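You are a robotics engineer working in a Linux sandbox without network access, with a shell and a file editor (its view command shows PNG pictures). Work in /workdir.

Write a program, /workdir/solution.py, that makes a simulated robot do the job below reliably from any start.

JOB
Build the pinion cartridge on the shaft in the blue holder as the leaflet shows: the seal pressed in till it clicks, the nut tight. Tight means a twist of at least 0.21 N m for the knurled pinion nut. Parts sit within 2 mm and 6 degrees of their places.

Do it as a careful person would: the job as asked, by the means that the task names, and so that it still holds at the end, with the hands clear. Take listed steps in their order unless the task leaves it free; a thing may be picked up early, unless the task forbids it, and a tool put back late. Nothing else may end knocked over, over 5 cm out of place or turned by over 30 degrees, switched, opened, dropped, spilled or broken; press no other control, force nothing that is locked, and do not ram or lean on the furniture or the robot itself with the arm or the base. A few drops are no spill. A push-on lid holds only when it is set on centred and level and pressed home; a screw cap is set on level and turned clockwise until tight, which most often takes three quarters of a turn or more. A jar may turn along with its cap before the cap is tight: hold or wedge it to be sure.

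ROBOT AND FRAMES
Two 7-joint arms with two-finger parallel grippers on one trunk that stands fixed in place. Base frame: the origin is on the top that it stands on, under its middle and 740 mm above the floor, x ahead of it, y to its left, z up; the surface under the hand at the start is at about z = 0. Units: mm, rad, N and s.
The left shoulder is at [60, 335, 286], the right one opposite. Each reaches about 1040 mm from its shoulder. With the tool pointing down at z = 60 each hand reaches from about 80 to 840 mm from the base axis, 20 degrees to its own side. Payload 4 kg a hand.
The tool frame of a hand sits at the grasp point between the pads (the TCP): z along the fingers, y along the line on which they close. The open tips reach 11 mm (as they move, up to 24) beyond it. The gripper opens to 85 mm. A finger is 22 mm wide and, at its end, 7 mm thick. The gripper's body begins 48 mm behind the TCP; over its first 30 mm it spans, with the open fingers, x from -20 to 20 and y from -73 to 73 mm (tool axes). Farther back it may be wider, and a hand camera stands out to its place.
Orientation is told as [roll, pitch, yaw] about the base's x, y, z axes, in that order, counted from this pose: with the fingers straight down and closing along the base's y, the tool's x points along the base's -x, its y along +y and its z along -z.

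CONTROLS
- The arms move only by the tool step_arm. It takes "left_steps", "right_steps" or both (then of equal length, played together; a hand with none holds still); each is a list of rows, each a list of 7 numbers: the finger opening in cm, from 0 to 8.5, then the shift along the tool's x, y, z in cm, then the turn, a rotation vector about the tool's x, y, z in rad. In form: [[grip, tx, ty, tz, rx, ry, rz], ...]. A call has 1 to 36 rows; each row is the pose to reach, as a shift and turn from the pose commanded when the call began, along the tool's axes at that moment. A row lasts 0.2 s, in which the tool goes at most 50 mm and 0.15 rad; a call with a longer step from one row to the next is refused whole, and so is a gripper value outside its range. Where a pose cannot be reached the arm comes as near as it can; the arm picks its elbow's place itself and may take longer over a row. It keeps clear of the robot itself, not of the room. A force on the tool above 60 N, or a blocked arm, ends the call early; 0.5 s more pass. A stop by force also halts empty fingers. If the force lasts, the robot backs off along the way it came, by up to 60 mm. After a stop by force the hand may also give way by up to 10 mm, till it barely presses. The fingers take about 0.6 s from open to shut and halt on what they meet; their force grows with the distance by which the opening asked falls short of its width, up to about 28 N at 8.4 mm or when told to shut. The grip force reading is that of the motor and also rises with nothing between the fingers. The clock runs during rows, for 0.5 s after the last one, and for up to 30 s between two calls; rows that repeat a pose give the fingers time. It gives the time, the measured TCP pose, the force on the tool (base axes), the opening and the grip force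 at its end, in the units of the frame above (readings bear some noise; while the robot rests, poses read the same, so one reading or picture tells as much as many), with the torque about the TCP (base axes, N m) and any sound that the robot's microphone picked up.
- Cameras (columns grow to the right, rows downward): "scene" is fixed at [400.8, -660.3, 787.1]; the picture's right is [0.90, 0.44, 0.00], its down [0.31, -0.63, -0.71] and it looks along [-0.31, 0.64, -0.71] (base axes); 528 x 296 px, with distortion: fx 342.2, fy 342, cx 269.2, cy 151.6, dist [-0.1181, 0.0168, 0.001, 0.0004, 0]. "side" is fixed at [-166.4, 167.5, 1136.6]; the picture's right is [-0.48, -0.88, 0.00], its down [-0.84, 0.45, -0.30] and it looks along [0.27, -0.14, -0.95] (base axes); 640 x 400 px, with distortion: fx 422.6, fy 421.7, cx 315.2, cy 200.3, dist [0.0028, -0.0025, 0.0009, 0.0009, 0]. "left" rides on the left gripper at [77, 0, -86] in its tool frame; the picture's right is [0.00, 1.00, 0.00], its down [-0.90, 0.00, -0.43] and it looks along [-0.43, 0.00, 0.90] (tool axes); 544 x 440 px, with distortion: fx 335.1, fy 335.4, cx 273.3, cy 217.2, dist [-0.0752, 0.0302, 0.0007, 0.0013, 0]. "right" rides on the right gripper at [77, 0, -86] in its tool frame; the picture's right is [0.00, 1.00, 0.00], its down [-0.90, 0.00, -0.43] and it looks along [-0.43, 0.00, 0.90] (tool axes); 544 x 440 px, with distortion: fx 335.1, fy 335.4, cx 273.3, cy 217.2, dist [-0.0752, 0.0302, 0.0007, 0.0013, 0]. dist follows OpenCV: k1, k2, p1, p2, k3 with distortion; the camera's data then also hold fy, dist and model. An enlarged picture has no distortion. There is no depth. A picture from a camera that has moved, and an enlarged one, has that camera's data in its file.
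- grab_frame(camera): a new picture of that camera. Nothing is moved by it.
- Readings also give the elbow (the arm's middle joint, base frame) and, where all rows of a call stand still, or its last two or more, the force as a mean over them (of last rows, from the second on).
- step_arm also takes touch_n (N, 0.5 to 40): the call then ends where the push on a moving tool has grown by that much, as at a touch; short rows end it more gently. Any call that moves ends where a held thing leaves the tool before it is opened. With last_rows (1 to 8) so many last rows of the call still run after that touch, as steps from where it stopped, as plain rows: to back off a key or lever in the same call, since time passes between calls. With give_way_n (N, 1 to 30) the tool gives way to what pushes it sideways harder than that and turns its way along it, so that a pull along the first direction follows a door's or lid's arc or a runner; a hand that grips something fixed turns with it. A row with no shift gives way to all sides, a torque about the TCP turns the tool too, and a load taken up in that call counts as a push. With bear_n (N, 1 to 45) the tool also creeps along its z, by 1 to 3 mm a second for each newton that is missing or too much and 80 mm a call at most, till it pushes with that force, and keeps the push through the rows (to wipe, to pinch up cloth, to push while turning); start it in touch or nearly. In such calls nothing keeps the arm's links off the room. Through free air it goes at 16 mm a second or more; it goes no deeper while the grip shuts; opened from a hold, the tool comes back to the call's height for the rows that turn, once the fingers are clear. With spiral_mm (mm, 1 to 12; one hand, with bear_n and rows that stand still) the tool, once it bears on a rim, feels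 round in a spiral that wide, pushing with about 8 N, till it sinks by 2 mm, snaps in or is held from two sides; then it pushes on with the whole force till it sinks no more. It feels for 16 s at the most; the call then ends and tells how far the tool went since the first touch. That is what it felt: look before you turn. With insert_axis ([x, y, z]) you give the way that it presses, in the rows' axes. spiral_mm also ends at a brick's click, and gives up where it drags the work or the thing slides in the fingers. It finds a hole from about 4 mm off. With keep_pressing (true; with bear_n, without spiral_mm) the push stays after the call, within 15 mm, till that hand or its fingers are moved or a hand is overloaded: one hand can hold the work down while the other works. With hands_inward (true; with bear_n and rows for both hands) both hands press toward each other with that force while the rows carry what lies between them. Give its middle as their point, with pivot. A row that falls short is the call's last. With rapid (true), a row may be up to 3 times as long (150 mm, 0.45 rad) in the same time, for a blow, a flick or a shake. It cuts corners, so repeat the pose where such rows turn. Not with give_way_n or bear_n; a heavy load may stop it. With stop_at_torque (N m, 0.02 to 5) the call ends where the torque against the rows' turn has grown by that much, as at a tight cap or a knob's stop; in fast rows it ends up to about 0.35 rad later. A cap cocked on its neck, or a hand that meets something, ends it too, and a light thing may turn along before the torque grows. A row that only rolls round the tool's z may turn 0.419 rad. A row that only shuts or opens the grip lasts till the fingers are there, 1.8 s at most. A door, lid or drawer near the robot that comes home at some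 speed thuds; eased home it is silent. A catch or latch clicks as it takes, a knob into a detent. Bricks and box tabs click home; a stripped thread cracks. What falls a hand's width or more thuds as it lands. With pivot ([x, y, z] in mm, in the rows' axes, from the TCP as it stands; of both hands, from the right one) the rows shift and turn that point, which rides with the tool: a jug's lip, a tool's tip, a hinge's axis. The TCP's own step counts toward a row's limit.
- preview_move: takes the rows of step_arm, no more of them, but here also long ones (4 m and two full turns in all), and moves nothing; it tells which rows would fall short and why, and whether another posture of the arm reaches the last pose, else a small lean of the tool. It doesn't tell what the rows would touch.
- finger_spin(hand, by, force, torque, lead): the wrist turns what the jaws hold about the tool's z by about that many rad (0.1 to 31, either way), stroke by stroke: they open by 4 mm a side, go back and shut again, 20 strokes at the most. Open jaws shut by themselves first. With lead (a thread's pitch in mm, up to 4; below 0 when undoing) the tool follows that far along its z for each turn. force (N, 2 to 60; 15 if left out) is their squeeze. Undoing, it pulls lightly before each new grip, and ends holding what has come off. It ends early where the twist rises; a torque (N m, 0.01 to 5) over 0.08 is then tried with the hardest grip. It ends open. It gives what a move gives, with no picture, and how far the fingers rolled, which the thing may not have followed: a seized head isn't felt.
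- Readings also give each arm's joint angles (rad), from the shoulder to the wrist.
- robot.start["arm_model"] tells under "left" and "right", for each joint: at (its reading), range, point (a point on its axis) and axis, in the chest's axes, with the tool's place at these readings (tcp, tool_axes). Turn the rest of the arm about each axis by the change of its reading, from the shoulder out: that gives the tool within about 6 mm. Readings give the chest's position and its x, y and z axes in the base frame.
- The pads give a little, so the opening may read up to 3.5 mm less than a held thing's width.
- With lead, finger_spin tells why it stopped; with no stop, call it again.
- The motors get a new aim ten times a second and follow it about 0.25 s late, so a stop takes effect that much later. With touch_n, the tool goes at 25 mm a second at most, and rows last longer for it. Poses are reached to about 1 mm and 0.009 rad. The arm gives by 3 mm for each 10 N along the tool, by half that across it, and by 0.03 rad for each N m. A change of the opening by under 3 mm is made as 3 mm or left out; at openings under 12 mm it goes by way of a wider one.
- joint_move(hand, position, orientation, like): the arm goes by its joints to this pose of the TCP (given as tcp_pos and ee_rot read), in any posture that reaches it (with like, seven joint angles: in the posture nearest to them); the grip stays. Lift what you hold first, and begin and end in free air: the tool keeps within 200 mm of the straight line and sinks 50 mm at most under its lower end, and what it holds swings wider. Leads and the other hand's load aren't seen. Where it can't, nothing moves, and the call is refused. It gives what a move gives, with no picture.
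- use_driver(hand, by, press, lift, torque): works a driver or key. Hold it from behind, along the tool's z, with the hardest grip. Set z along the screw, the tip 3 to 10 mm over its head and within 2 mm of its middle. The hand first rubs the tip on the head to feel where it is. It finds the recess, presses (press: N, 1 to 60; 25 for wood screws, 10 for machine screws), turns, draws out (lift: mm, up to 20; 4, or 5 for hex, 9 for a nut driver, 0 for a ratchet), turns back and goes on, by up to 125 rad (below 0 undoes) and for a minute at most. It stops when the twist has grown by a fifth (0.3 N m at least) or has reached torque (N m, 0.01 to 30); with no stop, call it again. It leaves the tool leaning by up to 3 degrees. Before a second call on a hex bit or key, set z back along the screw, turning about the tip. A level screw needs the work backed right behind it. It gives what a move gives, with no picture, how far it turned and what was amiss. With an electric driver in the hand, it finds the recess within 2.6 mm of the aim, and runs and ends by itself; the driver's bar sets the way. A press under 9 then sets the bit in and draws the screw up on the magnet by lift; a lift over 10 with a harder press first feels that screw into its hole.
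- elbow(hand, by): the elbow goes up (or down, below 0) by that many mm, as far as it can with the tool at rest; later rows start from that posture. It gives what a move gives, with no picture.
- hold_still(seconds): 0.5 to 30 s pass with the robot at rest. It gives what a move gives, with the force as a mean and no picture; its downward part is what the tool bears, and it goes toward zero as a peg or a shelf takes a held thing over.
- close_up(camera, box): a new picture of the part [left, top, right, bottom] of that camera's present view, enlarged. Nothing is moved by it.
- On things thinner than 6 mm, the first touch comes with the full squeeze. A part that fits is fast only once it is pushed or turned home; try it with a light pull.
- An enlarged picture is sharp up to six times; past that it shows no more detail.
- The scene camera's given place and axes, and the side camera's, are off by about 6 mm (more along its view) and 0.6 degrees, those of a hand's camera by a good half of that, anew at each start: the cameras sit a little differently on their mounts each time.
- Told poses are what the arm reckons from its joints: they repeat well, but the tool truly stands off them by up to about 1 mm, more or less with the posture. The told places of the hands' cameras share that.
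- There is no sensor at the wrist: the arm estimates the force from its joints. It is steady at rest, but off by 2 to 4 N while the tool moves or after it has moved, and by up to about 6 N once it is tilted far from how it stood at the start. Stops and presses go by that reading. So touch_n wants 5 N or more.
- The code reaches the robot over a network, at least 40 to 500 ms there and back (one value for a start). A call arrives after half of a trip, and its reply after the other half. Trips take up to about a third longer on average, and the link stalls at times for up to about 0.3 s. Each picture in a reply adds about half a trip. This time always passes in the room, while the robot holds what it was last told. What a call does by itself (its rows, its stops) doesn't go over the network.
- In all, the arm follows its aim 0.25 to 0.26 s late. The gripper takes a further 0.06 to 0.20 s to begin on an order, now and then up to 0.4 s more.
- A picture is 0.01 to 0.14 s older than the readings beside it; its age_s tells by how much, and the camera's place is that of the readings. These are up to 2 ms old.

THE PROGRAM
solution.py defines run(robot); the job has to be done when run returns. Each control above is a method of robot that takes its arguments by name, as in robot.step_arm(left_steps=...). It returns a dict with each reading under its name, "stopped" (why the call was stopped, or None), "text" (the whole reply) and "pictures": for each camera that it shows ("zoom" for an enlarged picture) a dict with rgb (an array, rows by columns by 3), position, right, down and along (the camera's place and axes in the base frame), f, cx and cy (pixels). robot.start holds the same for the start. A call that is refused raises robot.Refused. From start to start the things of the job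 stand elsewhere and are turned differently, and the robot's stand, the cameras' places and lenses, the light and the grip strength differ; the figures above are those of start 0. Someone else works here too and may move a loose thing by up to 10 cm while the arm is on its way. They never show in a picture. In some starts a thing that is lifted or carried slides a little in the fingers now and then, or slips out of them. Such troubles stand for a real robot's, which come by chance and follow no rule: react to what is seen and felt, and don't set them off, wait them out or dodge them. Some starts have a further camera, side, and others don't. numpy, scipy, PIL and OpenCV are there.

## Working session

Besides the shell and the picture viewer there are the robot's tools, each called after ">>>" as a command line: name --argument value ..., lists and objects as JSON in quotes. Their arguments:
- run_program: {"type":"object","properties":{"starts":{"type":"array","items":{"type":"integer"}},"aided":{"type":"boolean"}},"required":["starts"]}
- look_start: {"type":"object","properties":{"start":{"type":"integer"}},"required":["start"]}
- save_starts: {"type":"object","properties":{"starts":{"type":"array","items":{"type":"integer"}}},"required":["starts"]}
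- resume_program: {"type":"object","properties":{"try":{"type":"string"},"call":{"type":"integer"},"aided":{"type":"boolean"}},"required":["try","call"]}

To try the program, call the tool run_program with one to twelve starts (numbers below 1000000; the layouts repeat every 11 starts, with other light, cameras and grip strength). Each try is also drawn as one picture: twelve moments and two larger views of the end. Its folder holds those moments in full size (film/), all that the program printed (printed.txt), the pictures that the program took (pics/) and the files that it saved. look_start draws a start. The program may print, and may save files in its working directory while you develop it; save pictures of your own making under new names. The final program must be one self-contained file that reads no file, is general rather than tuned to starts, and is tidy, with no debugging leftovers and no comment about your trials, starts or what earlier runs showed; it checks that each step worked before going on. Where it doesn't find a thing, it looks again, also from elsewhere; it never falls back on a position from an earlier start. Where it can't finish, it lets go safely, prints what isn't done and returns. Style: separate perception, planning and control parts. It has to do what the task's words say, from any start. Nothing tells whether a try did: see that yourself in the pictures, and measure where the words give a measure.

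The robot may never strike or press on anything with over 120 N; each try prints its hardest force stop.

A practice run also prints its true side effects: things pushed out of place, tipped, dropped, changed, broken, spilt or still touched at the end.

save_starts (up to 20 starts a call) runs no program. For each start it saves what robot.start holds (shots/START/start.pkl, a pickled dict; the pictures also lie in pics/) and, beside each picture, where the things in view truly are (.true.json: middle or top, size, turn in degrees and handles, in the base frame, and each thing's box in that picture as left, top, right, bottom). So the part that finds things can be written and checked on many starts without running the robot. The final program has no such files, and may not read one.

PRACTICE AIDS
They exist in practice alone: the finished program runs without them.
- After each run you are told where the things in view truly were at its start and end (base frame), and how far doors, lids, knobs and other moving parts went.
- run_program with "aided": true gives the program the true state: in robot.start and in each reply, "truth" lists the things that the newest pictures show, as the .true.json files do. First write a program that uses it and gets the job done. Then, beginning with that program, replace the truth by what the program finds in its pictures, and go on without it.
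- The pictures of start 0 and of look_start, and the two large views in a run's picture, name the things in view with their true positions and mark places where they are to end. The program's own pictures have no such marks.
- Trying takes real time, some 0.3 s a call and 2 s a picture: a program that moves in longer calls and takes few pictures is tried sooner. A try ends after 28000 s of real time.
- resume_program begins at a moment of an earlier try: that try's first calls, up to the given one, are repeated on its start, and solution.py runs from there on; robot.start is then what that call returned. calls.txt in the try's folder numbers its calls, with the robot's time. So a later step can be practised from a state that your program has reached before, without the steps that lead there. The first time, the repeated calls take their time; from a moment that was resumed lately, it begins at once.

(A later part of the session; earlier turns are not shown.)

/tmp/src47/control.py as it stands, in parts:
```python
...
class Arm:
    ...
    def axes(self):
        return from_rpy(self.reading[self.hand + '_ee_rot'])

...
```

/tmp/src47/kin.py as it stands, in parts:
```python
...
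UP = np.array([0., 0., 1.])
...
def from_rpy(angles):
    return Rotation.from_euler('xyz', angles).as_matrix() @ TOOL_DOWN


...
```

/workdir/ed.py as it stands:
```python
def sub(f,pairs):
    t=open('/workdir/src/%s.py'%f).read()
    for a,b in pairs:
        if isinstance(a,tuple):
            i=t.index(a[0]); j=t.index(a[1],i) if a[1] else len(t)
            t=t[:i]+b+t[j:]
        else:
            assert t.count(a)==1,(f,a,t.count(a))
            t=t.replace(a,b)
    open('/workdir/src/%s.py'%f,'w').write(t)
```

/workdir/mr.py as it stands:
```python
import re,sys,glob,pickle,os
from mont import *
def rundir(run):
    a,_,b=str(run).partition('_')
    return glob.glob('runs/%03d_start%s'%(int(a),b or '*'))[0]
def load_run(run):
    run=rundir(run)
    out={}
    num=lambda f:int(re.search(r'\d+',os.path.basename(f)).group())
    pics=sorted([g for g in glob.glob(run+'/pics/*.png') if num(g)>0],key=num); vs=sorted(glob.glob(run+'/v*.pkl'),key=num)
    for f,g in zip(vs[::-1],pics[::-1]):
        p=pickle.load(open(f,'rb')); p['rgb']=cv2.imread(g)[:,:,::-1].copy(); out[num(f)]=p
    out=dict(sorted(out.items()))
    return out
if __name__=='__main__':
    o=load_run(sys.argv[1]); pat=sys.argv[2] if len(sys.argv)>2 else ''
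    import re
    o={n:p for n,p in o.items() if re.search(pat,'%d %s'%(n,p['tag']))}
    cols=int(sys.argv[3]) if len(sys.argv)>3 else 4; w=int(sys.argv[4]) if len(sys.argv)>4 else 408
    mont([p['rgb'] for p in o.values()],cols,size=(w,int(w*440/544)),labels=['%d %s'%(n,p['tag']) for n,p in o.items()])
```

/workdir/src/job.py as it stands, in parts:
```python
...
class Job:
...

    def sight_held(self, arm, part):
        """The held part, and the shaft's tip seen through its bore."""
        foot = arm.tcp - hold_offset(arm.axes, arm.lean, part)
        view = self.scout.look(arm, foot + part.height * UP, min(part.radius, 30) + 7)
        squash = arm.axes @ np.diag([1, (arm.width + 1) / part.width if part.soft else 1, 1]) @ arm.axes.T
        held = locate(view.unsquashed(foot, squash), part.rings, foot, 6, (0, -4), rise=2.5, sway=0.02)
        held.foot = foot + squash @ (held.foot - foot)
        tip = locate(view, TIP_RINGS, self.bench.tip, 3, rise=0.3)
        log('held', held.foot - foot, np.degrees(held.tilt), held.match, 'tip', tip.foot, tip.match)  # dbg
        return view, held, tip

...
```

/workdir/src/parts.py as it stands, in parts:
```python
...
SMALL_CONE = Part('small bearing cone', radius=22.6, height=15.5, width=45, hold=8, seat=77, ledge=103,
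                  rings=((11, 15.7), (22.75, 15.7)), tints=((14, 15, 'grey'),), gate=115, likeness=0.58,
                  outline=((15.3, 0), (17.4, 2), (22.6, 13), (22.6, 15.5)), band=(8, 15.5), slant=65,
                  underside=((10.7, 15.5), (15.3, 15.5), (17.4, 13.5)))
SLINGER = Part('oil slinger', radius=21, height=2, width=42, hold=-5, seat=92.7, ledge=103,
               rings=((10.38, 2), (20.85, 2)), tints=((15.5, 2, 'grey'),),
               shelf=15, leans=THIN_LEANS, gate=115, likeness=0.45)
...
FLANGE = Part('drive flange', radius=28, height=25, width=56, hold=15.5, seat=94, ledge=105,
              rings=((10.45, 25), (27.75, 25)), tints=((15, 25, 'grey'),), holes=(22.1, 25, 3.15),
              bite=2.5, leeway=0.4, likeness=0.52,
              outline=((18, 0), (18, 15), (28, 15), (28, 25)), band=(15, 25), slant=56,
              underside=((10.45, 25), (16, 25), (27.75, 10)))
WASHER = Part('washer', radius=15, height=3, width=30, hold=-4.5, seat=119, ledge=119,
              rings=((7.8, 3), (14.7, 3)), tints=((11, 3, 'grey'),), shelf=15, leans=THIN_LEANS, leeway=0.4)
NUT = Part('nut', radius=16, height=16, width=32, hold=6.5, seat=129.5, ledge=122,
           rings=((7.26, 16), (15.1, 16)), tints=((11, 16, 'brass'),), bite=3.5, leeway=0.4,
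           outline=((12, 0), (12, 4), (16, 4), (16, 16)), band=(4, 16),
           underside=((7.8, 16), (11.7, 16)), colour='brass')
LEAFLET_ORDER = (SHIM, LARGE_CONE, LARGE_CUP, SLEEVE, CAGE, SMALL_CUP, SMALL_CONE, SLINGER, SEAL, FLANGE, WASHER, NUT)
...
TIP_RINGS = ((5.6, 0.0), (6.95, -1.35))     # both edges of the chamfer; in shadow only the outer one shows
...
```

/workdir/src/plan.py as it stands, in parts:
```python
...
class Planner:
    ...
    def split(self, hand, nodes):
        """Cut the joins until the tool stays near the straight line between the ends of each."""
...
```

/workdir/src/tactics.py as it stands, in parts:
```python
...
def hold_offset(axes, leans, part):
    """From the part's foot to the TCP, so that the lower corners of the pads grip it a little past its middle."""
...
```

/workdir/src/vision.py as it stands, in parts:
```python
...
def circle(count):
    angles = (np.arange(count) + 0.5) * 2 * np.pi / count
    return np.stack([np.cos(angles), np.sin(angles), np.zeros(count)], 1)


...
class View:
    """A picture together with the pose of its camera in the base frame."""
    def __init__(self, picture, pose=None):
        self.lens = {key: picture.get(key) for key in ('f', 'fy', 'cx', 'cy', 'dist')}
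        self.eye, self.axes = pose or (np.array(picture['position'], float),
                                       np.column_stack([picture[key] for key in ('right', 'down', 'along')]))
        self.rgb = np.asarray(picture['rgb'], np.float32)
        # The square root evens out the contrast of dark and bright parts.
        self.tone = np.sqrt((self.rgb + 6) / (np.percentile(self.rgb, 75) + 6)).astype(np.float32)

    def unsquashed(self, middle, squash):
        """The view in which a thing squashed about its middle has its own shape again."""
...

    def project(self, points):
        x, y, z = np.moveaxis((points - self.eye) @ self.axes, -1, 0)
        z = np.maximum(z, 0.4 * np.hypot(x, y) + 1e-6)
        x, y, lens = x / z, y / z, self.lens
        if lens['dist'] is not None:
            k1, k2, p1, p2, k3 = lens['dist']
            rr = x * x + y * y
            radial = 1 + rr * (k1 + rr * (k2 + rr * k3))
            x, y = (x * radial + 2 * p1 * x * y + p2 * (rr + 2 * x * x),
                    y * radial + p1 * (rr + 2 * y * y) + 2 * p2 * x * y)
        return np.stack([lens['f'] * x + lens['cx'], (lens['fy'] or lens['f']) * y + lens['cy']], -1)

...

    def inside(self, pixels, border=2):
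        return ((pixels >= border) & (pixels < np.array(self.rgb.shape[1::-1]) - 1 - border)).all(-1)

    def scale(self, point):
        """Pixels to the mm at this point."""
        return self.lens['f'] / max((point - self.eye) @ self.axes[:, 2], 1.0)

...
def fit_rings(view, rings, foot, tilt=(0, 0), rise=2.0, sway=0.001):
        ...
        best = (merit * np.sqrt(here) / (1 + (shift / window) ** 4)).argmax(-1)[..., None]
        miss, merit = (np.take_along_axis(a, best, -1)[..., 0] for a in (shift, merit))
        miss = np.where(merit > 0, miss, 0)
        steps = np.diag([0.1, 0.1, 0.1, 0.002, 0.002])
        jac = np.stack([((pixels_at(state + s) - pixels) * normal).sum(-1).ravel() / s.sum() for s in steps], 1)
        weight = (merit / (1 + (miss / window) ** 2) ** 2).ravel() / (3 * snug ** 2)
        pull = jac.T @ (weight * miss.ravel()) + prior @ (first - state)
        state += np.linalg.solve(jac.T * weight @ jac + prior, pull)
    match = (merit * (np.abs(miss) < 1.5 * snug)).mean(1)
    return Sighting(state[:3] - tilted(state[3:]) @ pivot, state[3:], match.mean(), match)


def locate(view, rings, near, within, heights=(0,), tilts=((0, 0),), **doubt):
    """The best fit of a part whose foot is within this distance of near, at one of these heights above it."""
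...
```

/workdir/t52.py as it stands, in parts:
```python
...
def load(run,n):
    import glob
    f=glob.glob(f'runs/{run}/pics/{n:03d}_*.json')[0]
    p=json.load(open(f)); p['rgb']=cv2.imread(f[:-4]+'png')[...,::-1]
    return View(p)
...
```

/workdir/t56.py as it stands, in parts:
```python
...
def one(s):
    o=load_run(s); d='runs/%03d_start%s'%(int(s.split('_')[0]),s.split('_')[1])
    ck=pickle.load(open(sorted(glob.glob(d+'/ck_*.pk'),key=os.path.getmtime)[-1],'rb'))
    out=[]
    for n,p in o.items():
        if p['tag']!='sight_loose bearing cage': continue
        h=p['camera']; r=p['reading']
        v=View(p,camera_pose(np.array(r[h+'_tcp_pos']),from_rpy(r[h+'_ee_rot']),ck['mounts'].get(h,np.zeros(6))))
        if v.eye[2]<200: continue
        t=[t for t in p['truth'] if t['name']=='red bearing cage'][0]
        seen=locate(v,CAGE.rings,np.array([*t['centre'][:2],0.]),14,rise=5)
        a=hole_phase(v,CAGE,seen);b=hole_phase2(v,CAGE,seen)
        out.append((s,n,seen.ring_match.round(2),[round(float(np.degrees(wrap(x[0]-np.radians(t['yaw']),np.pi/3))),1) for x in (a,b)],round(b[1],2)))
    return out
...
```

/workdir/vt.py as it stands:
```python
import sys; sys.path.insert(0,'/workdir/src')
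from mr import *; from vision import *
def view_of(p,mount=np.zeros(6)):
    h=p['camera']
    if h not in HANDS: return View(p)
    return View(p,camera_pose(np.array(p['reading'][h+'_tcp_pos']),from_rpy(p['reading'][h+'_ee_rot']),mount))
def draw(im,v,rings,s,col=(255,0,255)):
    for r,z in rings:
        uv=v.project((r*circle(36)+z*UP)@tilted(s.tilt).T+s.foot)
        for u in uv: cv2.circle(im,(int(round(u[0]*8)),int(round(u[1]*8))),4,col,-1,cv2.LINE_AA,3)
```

View /workdir/m.png

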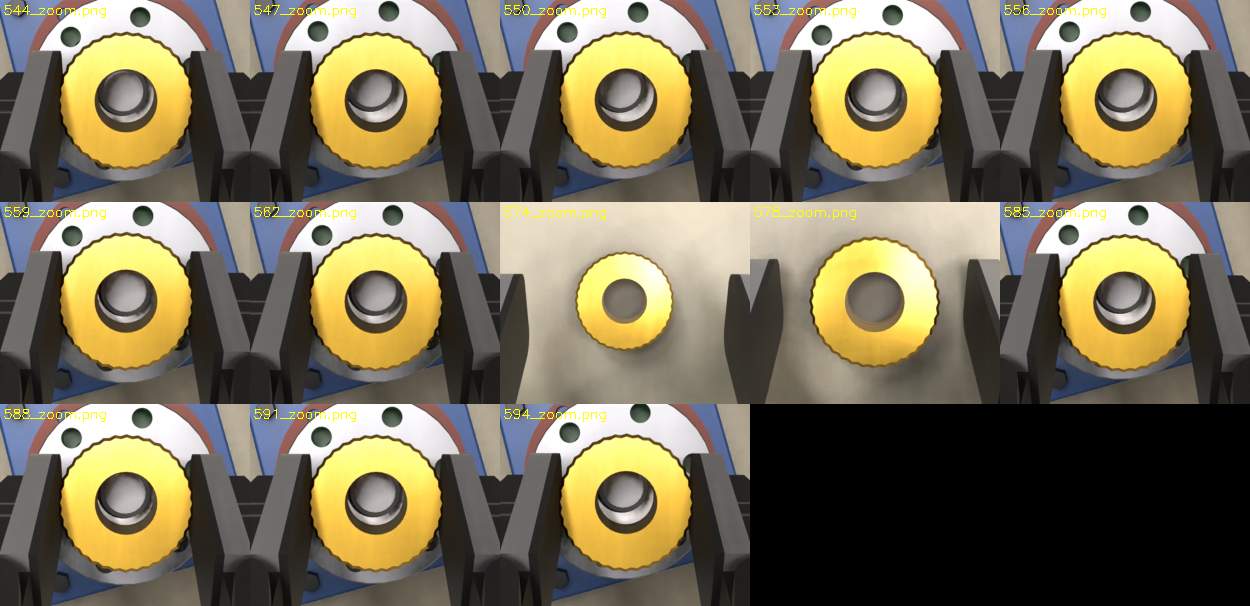

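```bash
cd /workdir && cat > t63.py <<'EOF'
from vt import *
import json,vision; vision.log=lambda *a:None
from PIL import Image
d='runs/059_start2003/pics/'
def V(n):
    j=json.load(open(d+'%d_zoom.json'%n)); j['rgb']=np.array(Image.open(d+'%d_zoom.png'%n).convert('RGB')); return View(j)
for n in (544,547,550,553,556,559,562,585,588,591,594):
    v=V(n)
    c=v.eye+v.axes[:,2]*(v.eye[2]-154)/-v.axes[2,2]
    held=locate(v,NUT.rings,c-16*UP,8,(0,-4,4),rise=2.5,sway=0.02)
    near=held.foot*[1,1,0]+132*UP
    tip=locate(v,TIP_RINGS,near,3,rise=0.3)
    t1=locate(v,TIP_RINGS[:1],near,3,rise=0.3)
    print(n,v.eye.round(2),'held',held.foot.round(2),np.degrees(held.tilt).round(1),round(held.match,2),'tip',tip.foot.round(2),tip.ring_match.round(2),t1.foot.round(2),round(t1.match,2),'miss',(tip.foot-held.foot)[:2].round(2))
EOF
python3 t63.py
```

```text
544 [ 165.6 -425.1  283. ] held [ 171.59 -423.58  134.54] [ 0. -0.] 0.18 tip [ 169.57 -422.83  131.99] [0.17 0.12] [ 169.44 -423.97  132.  ] 0.23 miss [-2.02  0.76]
547 [ 167.1 -424.9  279.7] held [ 173.03 -423.75  143.4 ] [0. 0.] 0.19 tip [ 171.02 -423.82  132.02] [0.23 0.03] [ 170.95 -423.88  132.02] 0.24 miss [-2.   -0.07]
550 [ 166.7 -424.6  279.9] held [ 172.81 -423.6   142.18] [-0. -0.] 0.22 tip [ 170.21 -422.34  131.98] [0.13 0.09] [ 170.57 -423.43  132.01] 0.2 miss [-2.6   1.26]
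553 [ 165.6 -425.7  280.1] held [ 171.75 -424.46  142.37] [-0. -0.] 0.19 tip [ 169.2  -423.22  131.99] [0.1  0.18] [ 170.58 -422.58  132.  ] 0.2 miss [-2.55  1.24]
556 [ 166.9 -425.3  279.4] held [ 172.92 -424.03  143.34] [0.1 0. ] 0.19 tip [ 170.18 -423.43  131.99] [0.16 0.09] [ 170.81 -424.15  132.01] 0.19 miss [-2.75  0.59]
559 [ 165.9 -425.8  280. ] held [ 172.5  -424.21  142.38] [0.  0.1] 0.23 tip [ 169.68 -423.37  131.98] [0.1  0.13] [ 169.78 -424.68  132.01] 0.19 miss [-2.82  0.84]
562 [ 166.3 -425.9  280. ] held [ 170.78 -431.57  143.82] [-0.   0.1] 0.19 tip [ 168.9  -431.57  132.  ] [0.23 0.04] [ 168.88 -429.25  132.01] 0.22 miss [-1.88  0.  ]
585 [ 167.4 -426.3  283. ] held [ 172.91 -424.3   144.17] [ 0. -0.] 0.18 tip [ 172.15 -423.44  132.  ] [0.17 0.14] [ 171.78 -422.13  132.  ] 0.2 miss [-0.76  0.86]
588 [ 166.4 -426.6  280.5] held [ 172.24 -424.49  142.56] [0. 0.] 0.21 tip [ 172.4  -421.96  131.99] [0.18 0.1 ] [ 169.8  -424.5   132.01] 0.19 miss [0.16 2.54]
591 [ 166.8 -426.7  280.5] held [ 172.67 -424.45  143.02] [0.1 0. ] 0.2 tip [ 171.18 -423.86  132.01] [0.23 0.06] [ 170.12 -424.66  132.01] 0.19 miss [-1.49  0.59]
594 [ 167.8 -426.5  280.8] held [ 171.91 -430.3   138.81] [-0.  0.] 0.16 tip [ 169.88 -429.    132.02] [0.26 0.05] [ 169.86 -428.96  132.01] 0.24 miss [-2.02  1.3 ]
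```

```bash
cd /workdir && sed -i 's|    c=v.eye+v.axes\[:,2\].*|    h,w=v.rgb.shape[:2]; r=v.axes@[(w/2-v.lens["cx"])/v.lens["f"],(h/2-v.lens["cy"])/v.lens["f"],1]; c=v.eye+r*(v.eye[2]-154)/-r[2]|' t63.py && python3 t63.py
```

```text
544 [ 165.6 -425.1  283. ] held [ 178.92 -429.05  141.47] [-0.1  0. ] 0.99 tip [ 180.49 -428.55  132.03] [0.63 0.73] [ 178.88 -429.89  132.  ] 0.9 miss [1.58 0.5 ]
547 [ 167.1 -424.9  279.7] held [ 180.27 -428.83  138.35] [-0.   0.2] 0.99 tip [ 181.53 -428.45  132.  ] [0.41 0.58] [ 179.86 -430.37  132.01] 0.65 miss [1.26 0.38]
550 [ 166.7 -424.6  279.9] held [ 179.89 -428.54  138.44] [-0.   0.1] 0.99 tip [ 178.66 -429.79  131.97] [0.65 0.5 ] [ 178.66 -429.79  131.98] 0.65 miss [-1.23 -1.26]
553 [ 165.6 -425.7  280.1] held [ 178.8  -429.6   138.64] [-0.1  0.1] 0.99 tip [ 179.8  -429.79  132.06] [0.55 0.66] [ 178.75 -429.76  131.99] 0.79 miss [ 1.   -0.19]
556 [ 166.9 -425.3  279.4] held [ 180.12 -429.23  137.97] [-0.   0.1] 0.99 tip [ 181.39 -428.81  131.99] [0.48 0.69] [ 178.97 -429.75  131.97] 0.72 miss [1.27 0.42]
559 [ 165.9 -425.8  280. ] held [ 179.15 -429.76  138.45] [-0.1  0.1] 0.99 tip [ 180.4  -429.38  132.02] [0.53 0.66] [ 178.96 -429.77  132.  ] 0.82 miss [1.26 0.38]
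562 [ 166.3 -425.9  280. ] held [ 179.53 -429.84  138.56] [-0.1  0.1] 0.99 tip [ 180.86 -429.38  132.  ] [0.57 0.66] [ 178.98 -429.82  131.98] 0.9 miss [1.32 0.46]
585 [ 167.4 -426.3  283. ] held [ 180.22 -429.4   140.84] [-0.1  0. ] 0.99 tip [ 178.8  -429.8   131.96] [0.67 0.52] [ 179.83 -431.08  132.  ] 0.64 miss [-1.42 -0.4 ]
588 [ 166.4 -426.6  280.5] held [ 179.2  -429.66  138.5 ] [-0.   0.2] 0.99 tip [ 180.04 -429.96  132.05] [0.56 0.63] [ 178.79 -429.72  132.02] 0.83 miss [ 0.83 -0.3 ]
591 [ 166.8 -426.7  280.5] held [ 179.61 -429.76  138.49] [-0.   0.2] 0.99 tip [ 180.9  -429.22  132.01] [0.55 0.62] [ 178.93 -429.76  131.98] 0.9 miss [1.3  0.54]
594 [ 167.8 -426.5  280.8] held [ 180.56 -429.58  138.85] [-0.   0.2] 0.99 tip [ 180.   -429.68  132.01] [0.6  0.36] [ 179.99 -430.79  131.99] 0.62 miss [-0.56 -0.11]
```

```bash
cd /workdir && cat vt.py && cat > t64.py <<'EOF'
from vt import *
import json,glob,vision,sys; vision.log=lambda *a:None
from PIL import Image
from copy import copy
class Through(View):
    def inside(self,pixels,border=2):
        ok=View.inside(self,pixels,border)
        for m,r in self.windows: ok=ok&(np.linalg.norm(pixels-m,axis=-1)<r)
        return ok
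def through(v,part,foot,margin=0.5):
    w=copy(v); w.__class__=Through
    w.windows=[(v.project(p),(part.rings[0][0]-margin)*v.scale(p)) for p in (foot,foot+part.height*UP)]
    return w
if __name__=='__main__':
  d='runs/059_start2003/pics/'
  def V(n):
    j=json.load(open(d+'%d_zoom.json'%n)); j['rgb']=np.array(Image.open(d+'%d_zoom.png'%n).convert('RGB')); return View(j)
  for n in (544,547,550,553,556,559,562,585,588,591,594):
    v=V(n)
    h,w=v.rgb.shape[:2]; r=v.axes@[(w/2-v.lens["cx"])/v.lens["f"],(h/2-v.lens["cy"])/v.lens["f"],1]; c=v.eye+r*(v.eye[2]-154)/-r[2]
    held=locate(v,NUT.rings,c-16*UP,8,(0,-4,4),rise=2.5,sway=0.02)
    near=held.foot*[1,1,0]+132*UP
    o=[]
    for m in (0.3,0.5,0.8):
        tip=locate(through(v,NUT,held.foot,m),TIP_RINGS,near,3,rise=0.3); o+=[tip.foot[:2].round(2),tip.ring_match.round(2),'|']
    print(n,*o)
EOF
python3 t64.py; python3 - <<'EOF'
import pickle,glob
for f in sorted(glob.glob('/workdir/runs/057_start160/v*.pkl'))[-4:]:
    p=pickle.load(open(f,'rb')); print(f,p['tag'],[(t['name'],t['centre']) for t in p['truth'] if 'nut' in t['name'] or 'shaft' in t['name']])
EOF
```

```text
import sys; sys.path.insert(0,'/workdir/src')
from mr import *; from vision import *
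def view_of(p,mount=np.zeros(6)):
    h=p['camera']
    if h not in HANDS: return View(p)
    return View(p,camera_pose(np.array(p['reading'][h+'_tcp_pos']),from_rpy(p['reading'][h+'_ee_rot']),mount))
def draw(im,v,rings,s,col=(255,0,255)):
    for r,z in rings:
        uv=v.project((r*circle(36)+z*UP)@tilted(s.tilt).T+s.foot)
        for u in uv: cv2.circle(im,(int(round(u[0]*8)),int(round(u[1]*8))),4,col,-1,cv2.LINE_AA,3)
544 [ 178.88 -429.9 ] [0.86 0.46] | [ 178.88 -429.9 ] [0.74 0.4 ] | [ 178.89 -429.91] [0.68 0.34] |
547 [ 178.61 -429.75] [0.57 0.42] | [ 178.61 -429.75] [0.55 0.39] | [ 178.61 -429.75] [0.51 0.36] |
550 [ 178.66 -429.82] [0.53 0.42] | [ 178.66 -429.83] [0.51 0.39] | [ 178.66 -429.84] [0.48 0.35] |
553 [ 178.75 -429.77] [0.79 0.53] | [ 178.75 -429.77] [0.71 0.46] | [ 178.75 -429.77] [0.7  0.36] |
556 [ 178.96 -429.75] [0.61 0.46] | [ 178.96 -429.76] [0.59 0.42] | [ 178.96 -429.76] [0.57 0.38] |
559 [ 178.98 -429.78] [0.74 0.52] | [ 178.98 -429.78] [0.72 0.46] | [ 178.97 -429.78] [0.67 0.36] |
562 [ 178.97 -429.82] [0.69 0.51] | [ 178.97 -429.83] [0.66 0.47] | [ 178.97 -429.82] [0.62 0.4 ] |
585 [ 178.79 -429.8 ] [0.59 0.47] | [ 178.79 -429.8 ] [0.55 0.45] | [ 178.79 -429.8 ] [0.53 0.4 ] |
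588 [ 178.83 -429.74] [0.7  0.52] | [ 178.82 -429.74] [0.67 0.48] | [ 178.82 -429.74] [0.66 0.4 ] |
591 [ 178.91 -429.76] [0.67 0.49] | [ 178.92 -429.76] [0.66 0.45] | [ 178.92 -429.76] [0.62 0.37] |
594 [ 178.74 -429.83] [0.56 0.43] | [ 178.74 -429.84] [0.56 0.42] | [ 178.74 -429.84] [0.52 0.39] |
/workdir/runs/057_start160/v492.pkl nut_truth [('knurled pinion nut', [120.0, 30.0, 131.0]), ('pinion shaft', [120.0, 30.0, 70.0])]
/workdir/runs/057_start160/v495.pkl nut_truth [('knurled pinion nut', [120.0, 30.0, 129.0]), ('pinion shaft', [120.0, 30.0, 70.0])]
/workdir/runs/057_start160/v498.pkl nut_truth [('knurled pinion nut', [120.0, 30.0, 129.0]), ('pinion shaft', [120.0, 30.0, 70.0])]
/workdir/runs/057_start160/v504.pkl inspect nut [('knurled pinion nut', [120.0, 30.0, 129.0]), ('pinion shaft', [120.0, 30.0, 70.0])]
```

```bash
cd /workdir && cat > t65.py <<'EOF'
from t64 import *
import re
from multiprocessing import Pool
by={p.name:p for p in LEAFLET_ORDER}
def one(d):
    o=load_run(d.split('/')[1][1:].replace('start','')); cks=sorted(glob.glob(d+'/ck_*.pk'),key=lambda f:int(re.findall(r'\d+',f)[-1]))
    ck=pickle.load(open(cks[-1],'rb')); out=[]
    for n,p in sorted(o.items()):
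        if not p['tag'].startswith('sight_held'): continue
        part=by[p['tag'][11:]]
        if part not in (NUT,WASHER,FLANGE,SLINGER,SMALL_CONE): continue
        v=view_of(p,ck['mounts'].get(p['camera'],np.zeros(6))); h=p['camera']
        tcp,axes=np.array(p['reading'][h+'_tcp_pos']),from_rpy(p['reading'][h+'_ee_rot'])
        lean=np.arccos(-axes[2,2])
        from tactics import hold_offset
        foot=tcp-hold_offset(axes,lean,part)
        held=locate(v,part.rings,foot,6,(0,-4),rise=2.5,sway=0.02)
        if held.foot[2]<133: continue
        a=locate(v,TIP_RINGS,ck['tip'],3,rise=0.3); w=through(v,part,held.foot,0.3); b=locate(w,TIP_RINGS,ck['tip'],3,rise=0.3)
        vis=np.mean([w.inside(w.project(b.foot+r*circle(72)+z*UP)).mean() for r,z in TIP_RINGS])
        out.append((part.name,d[5:],n,np.degrees(lean),a.match,b.match,vis,*(a.foot-ck['tip'])[:2],*(b.foot-ck['tip'])[:2]))
    return out
if __name__=='__main__':
    with Pool(4) as P: R=sum(P.map(one,sorted(glob.glob('runs/057_start*'))+sorted(glob.glob('runs/046_start*'))),[])
    pickle.dump(R,open('t65.pk','wb'))
    for name in by:
        r=np.array([x[3:] for x in R if x[0]==name])
        if not len(r): continue
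        df=np.hypot(*(r[:,4:6]-r[:,6:8]).T)
        print(name,len(r),'old match',np.percentile(r[:,1],[5,50]).round(2),'new',np.percentile(r[:,2],[0,5,50]).round(2),'vis',np.percentile(r[:,3],[0,5,50]).round(2),'rel',np.percentile(r[:,2]/r[:,3],[0,5,50]).round(2),'diff>0.4:',(df>0.4).sum())
    for x in R:
        if np.hypot(x[7]-x[9],x[8]-x[10])>0.4: print(x[:3],np.round(x[3:],2))
EOF
nproc; time python3 t65.py
```

```text
2
small bearing cone 70 old match [0.56 0.77] new [0.39 0.56 0.77] vis [1. 1. 1.] rel [0.39 0.56 0.77] diff>0.4: 0
oil slinger 66 old match [0.7  0.84] new [0.67 0.7  0.84] vis [1. 1. 1.] rel [0.67 0.7  0.84] diff>0.4: 0
drive flange 46 old match [0.62 0.69] new [0.57 0.61 0.69] vis [0.88 0.91 1.  ] rel [0.6  0.62 0.69] diff>0.4: 0
washer 45 old match [0.73 0.89] new [0.38 0.62 0.78] vis [0.68 0.81 0.85] rel [0.46 0.77 0.93] diff>0.4: 0
nut 47 old match [0.63 0.77] new [0.5  0.53 0.64] vis [0.57 0.61 0.71] rel [0.8  0.84 0.91] diff>0.4: 0
real	0m38.689s
user	1m12.792s
sys	0m2.137s
```

```bash
cd /workdir && cat > e72.py <<'EOF'
from ed import sub
sub('vision',[
("""(np.percentile(self.rgb, 75) + 6)).astype(np.float32)
""","""(np.percentile(self.rgb, 75) + 6)).astype(np.float32)
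        self.windows = [(0, np.inf)]
"""),
("""    def project(self, points):""",'''    def through(self, part, foot):
        """The view of only what shows through both ends of the bore of a part with its foot at this point."""
        view, bore = copy(self), part.rings[0][0] - 0.3
        view.windows = [(self.project(end), bore * self.scale(end)) for end in (foot, foot + part.height * UP)]
        return view

    def project(self, points):'''),
("""    def inside(self, pixels, border=2):
        return ((pixels >= border) & (pixels < np.array(self.rgb.shape[1::-1]) - 1 - border)).all(-1)
""","""    def uncovered(self, pixels):
        return np.all([np.linalg.norm(pixels - middle, axis=-1) < size for middle, size in self.windows], 0)

    def inside(self, pixels, border=2):
        framed = (pixels >= border) & (pixels < np.array(self.rgb.shape[1::-1]) - 1 - border)
        return framed.all(-1) & self.uncovered(pixels)
"""),
("""    match = (merit * (np.abs(miss) < 1.5 * snug)).mean(1)
""","""    match = (merit * (np.abs(miss) < 1.5 * snug)).mean(1) / np.maximum(view.uncovered(pixels).mean(1), 0.6)
"""),
])
sub('job',[("tip = locate(view, TIP_RINGS, self.bench.tip, 3, rise=0.3)","tip = locate(view.through(part, held.foot), TIP_RINGS, self.bench.tip, 3, rise=0.3)")])
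EOF
python3 e72.py && cat > t66.py <<'EOF'
from vt import *
import json,vision,re,glob,time; vision.log=lambda *a:None
from PIL import Image
from tactics import hold_offset
d='runs/059_start2003/pics/'
for n in (544,547,550,553,556,559,562,585,588,591,594):
    j=json.load(open(d+'%d_zoom.json'%n)); j['rgb']=np.array(Image.open(d+'%d_zoom.png'%n).convert('RGB')); v=View(j)
    h,w=v.rgb.shape[:2]; r=v.axes@[(w/2-v.lens["cx"])/v.lens["f"],(h/2-v.lens["cy"])/v.lens["f"],1]; c=v.eye+r*(v.eye[2]-154)/-r[2]
    held=locate(v,NUT.rings,c-16*UP,8,(0,-4,4),rise=2.5,sway=0.02)
    tip=locate(v.through(NUT,held.foot),TIP_RINGS,held.foot*[1,1,0]+132*UP,3,rise=0.3); print(n,tip.foot.round(2),round(tip.match,2))
by={p.name:p for p in LEAFLET_ORDER}; R={}
for d in sorted(glob.glob('runs/057_start*'))[:8]:
    o=load_run(d.split('/')[1][1:].replace('start','')); cks=sorted(glob.glob(d+'/ck_*.pk'),key=lambda f:int(re.findall(r'\d+',f)[-1])); ck=pickle.load(open(cks[-1],'rb'))
    for n,p in sorted(o.items()):
        if not p['tag'].startswith('sight_held'): continue
        part=by[p['tag'][11:]]; v=view_of(p,ck['mounts'].get(p['camera'],np.zeros(6))); h=p['camera']
        tcp,axes=np.array(p['reading'][h+'_tcp_pos']),from_rpy(p['reading'][h+'_ee_rot'])
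        held=locate(v,part.rings,tcp-hold_offset(axes,np.arccos(-axes[2,2]),part),6,(0,-4),rise=2.5,sway=0.02)
        if held.foot[2]<part.hover-3: continue
        a=locate(v,TIP_RINGS,ck['tip'],3,rise=0.3); b=locate(v.through(part,held.foot),TIP_RINGS,ck['tip'],3,rise=0.3)
        R.setdefault(part.name,[]).append((a.match,b.match,np.linalg.norm(a.foot-b.foot)))
for k,r in R.items(): r=np.array(r); print(k,len(r),np.percentile(r[:,0],[0,50]).round(2),np.percentile(r[:,1],[0,50]).round(2),r[:,2].max().round(2))
EOF
python3 t66.py
```

```text
544 [ 178.88 -429.9   131.99] 0.83
547 [ 178.61 -429.75  131.98] 0.8
550 [ 178.66 -429.82  131.98] 0.76
553 [ 178.75 -429.77  131.95] 0.83
556 [ 178.96 -429.75  131.97] 0.81
559 [ 178.98 -429.78  131.95] 0.84
562 [ 178.97 -429.82  131.95] 0.87
585 [ 178.79 -429.8   131.98] 0.83
588 [ 178.83 -429.74  131.95] 0.83
591 [ 178.91 -429.76  131.96] 0.84
594 [ 178.74 -429.83  131.98] 0.8
brass shim 20 [0.79 0.86] [0.79 0.86] 0.0
large bearing cone 27 [0.73 0.82] [0.73 0.82] 0.0
large bearing cup 12 [0.68 0.8 ] [0.68 0.8 ] 0.0
spacer sleeve 15 [0.43 0.77] [0.43 0.77] 0.0
bearing cage 17 [0.62 0.79] [0.62 0.79] 0.0
small bearing cup 28 [0.62 0.88] [0.62 0.88] 0.0
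small bearing cone 27 [0.39 0.78] [0.39 0.78] 0.0
oil slinger 19 [0.67 0.87] [0.67 0.87] 0.0
oil seal 12 [0.64 0.74] [0.64 0.74] 0.0
drive flange 15 [0.6  0.71] [0.6  0.71] 0.01
washer 12 [0.75 0.91] [0.81 0.92] 0.03
nut 14 [0.74 0.78] [0.83 0.89] 0.07
```

```bash
cd /workdir && python3 build.py && python3 lint.py && python3 build.py dbg
```

```text
unused top run
unused function run
2010 lines
```

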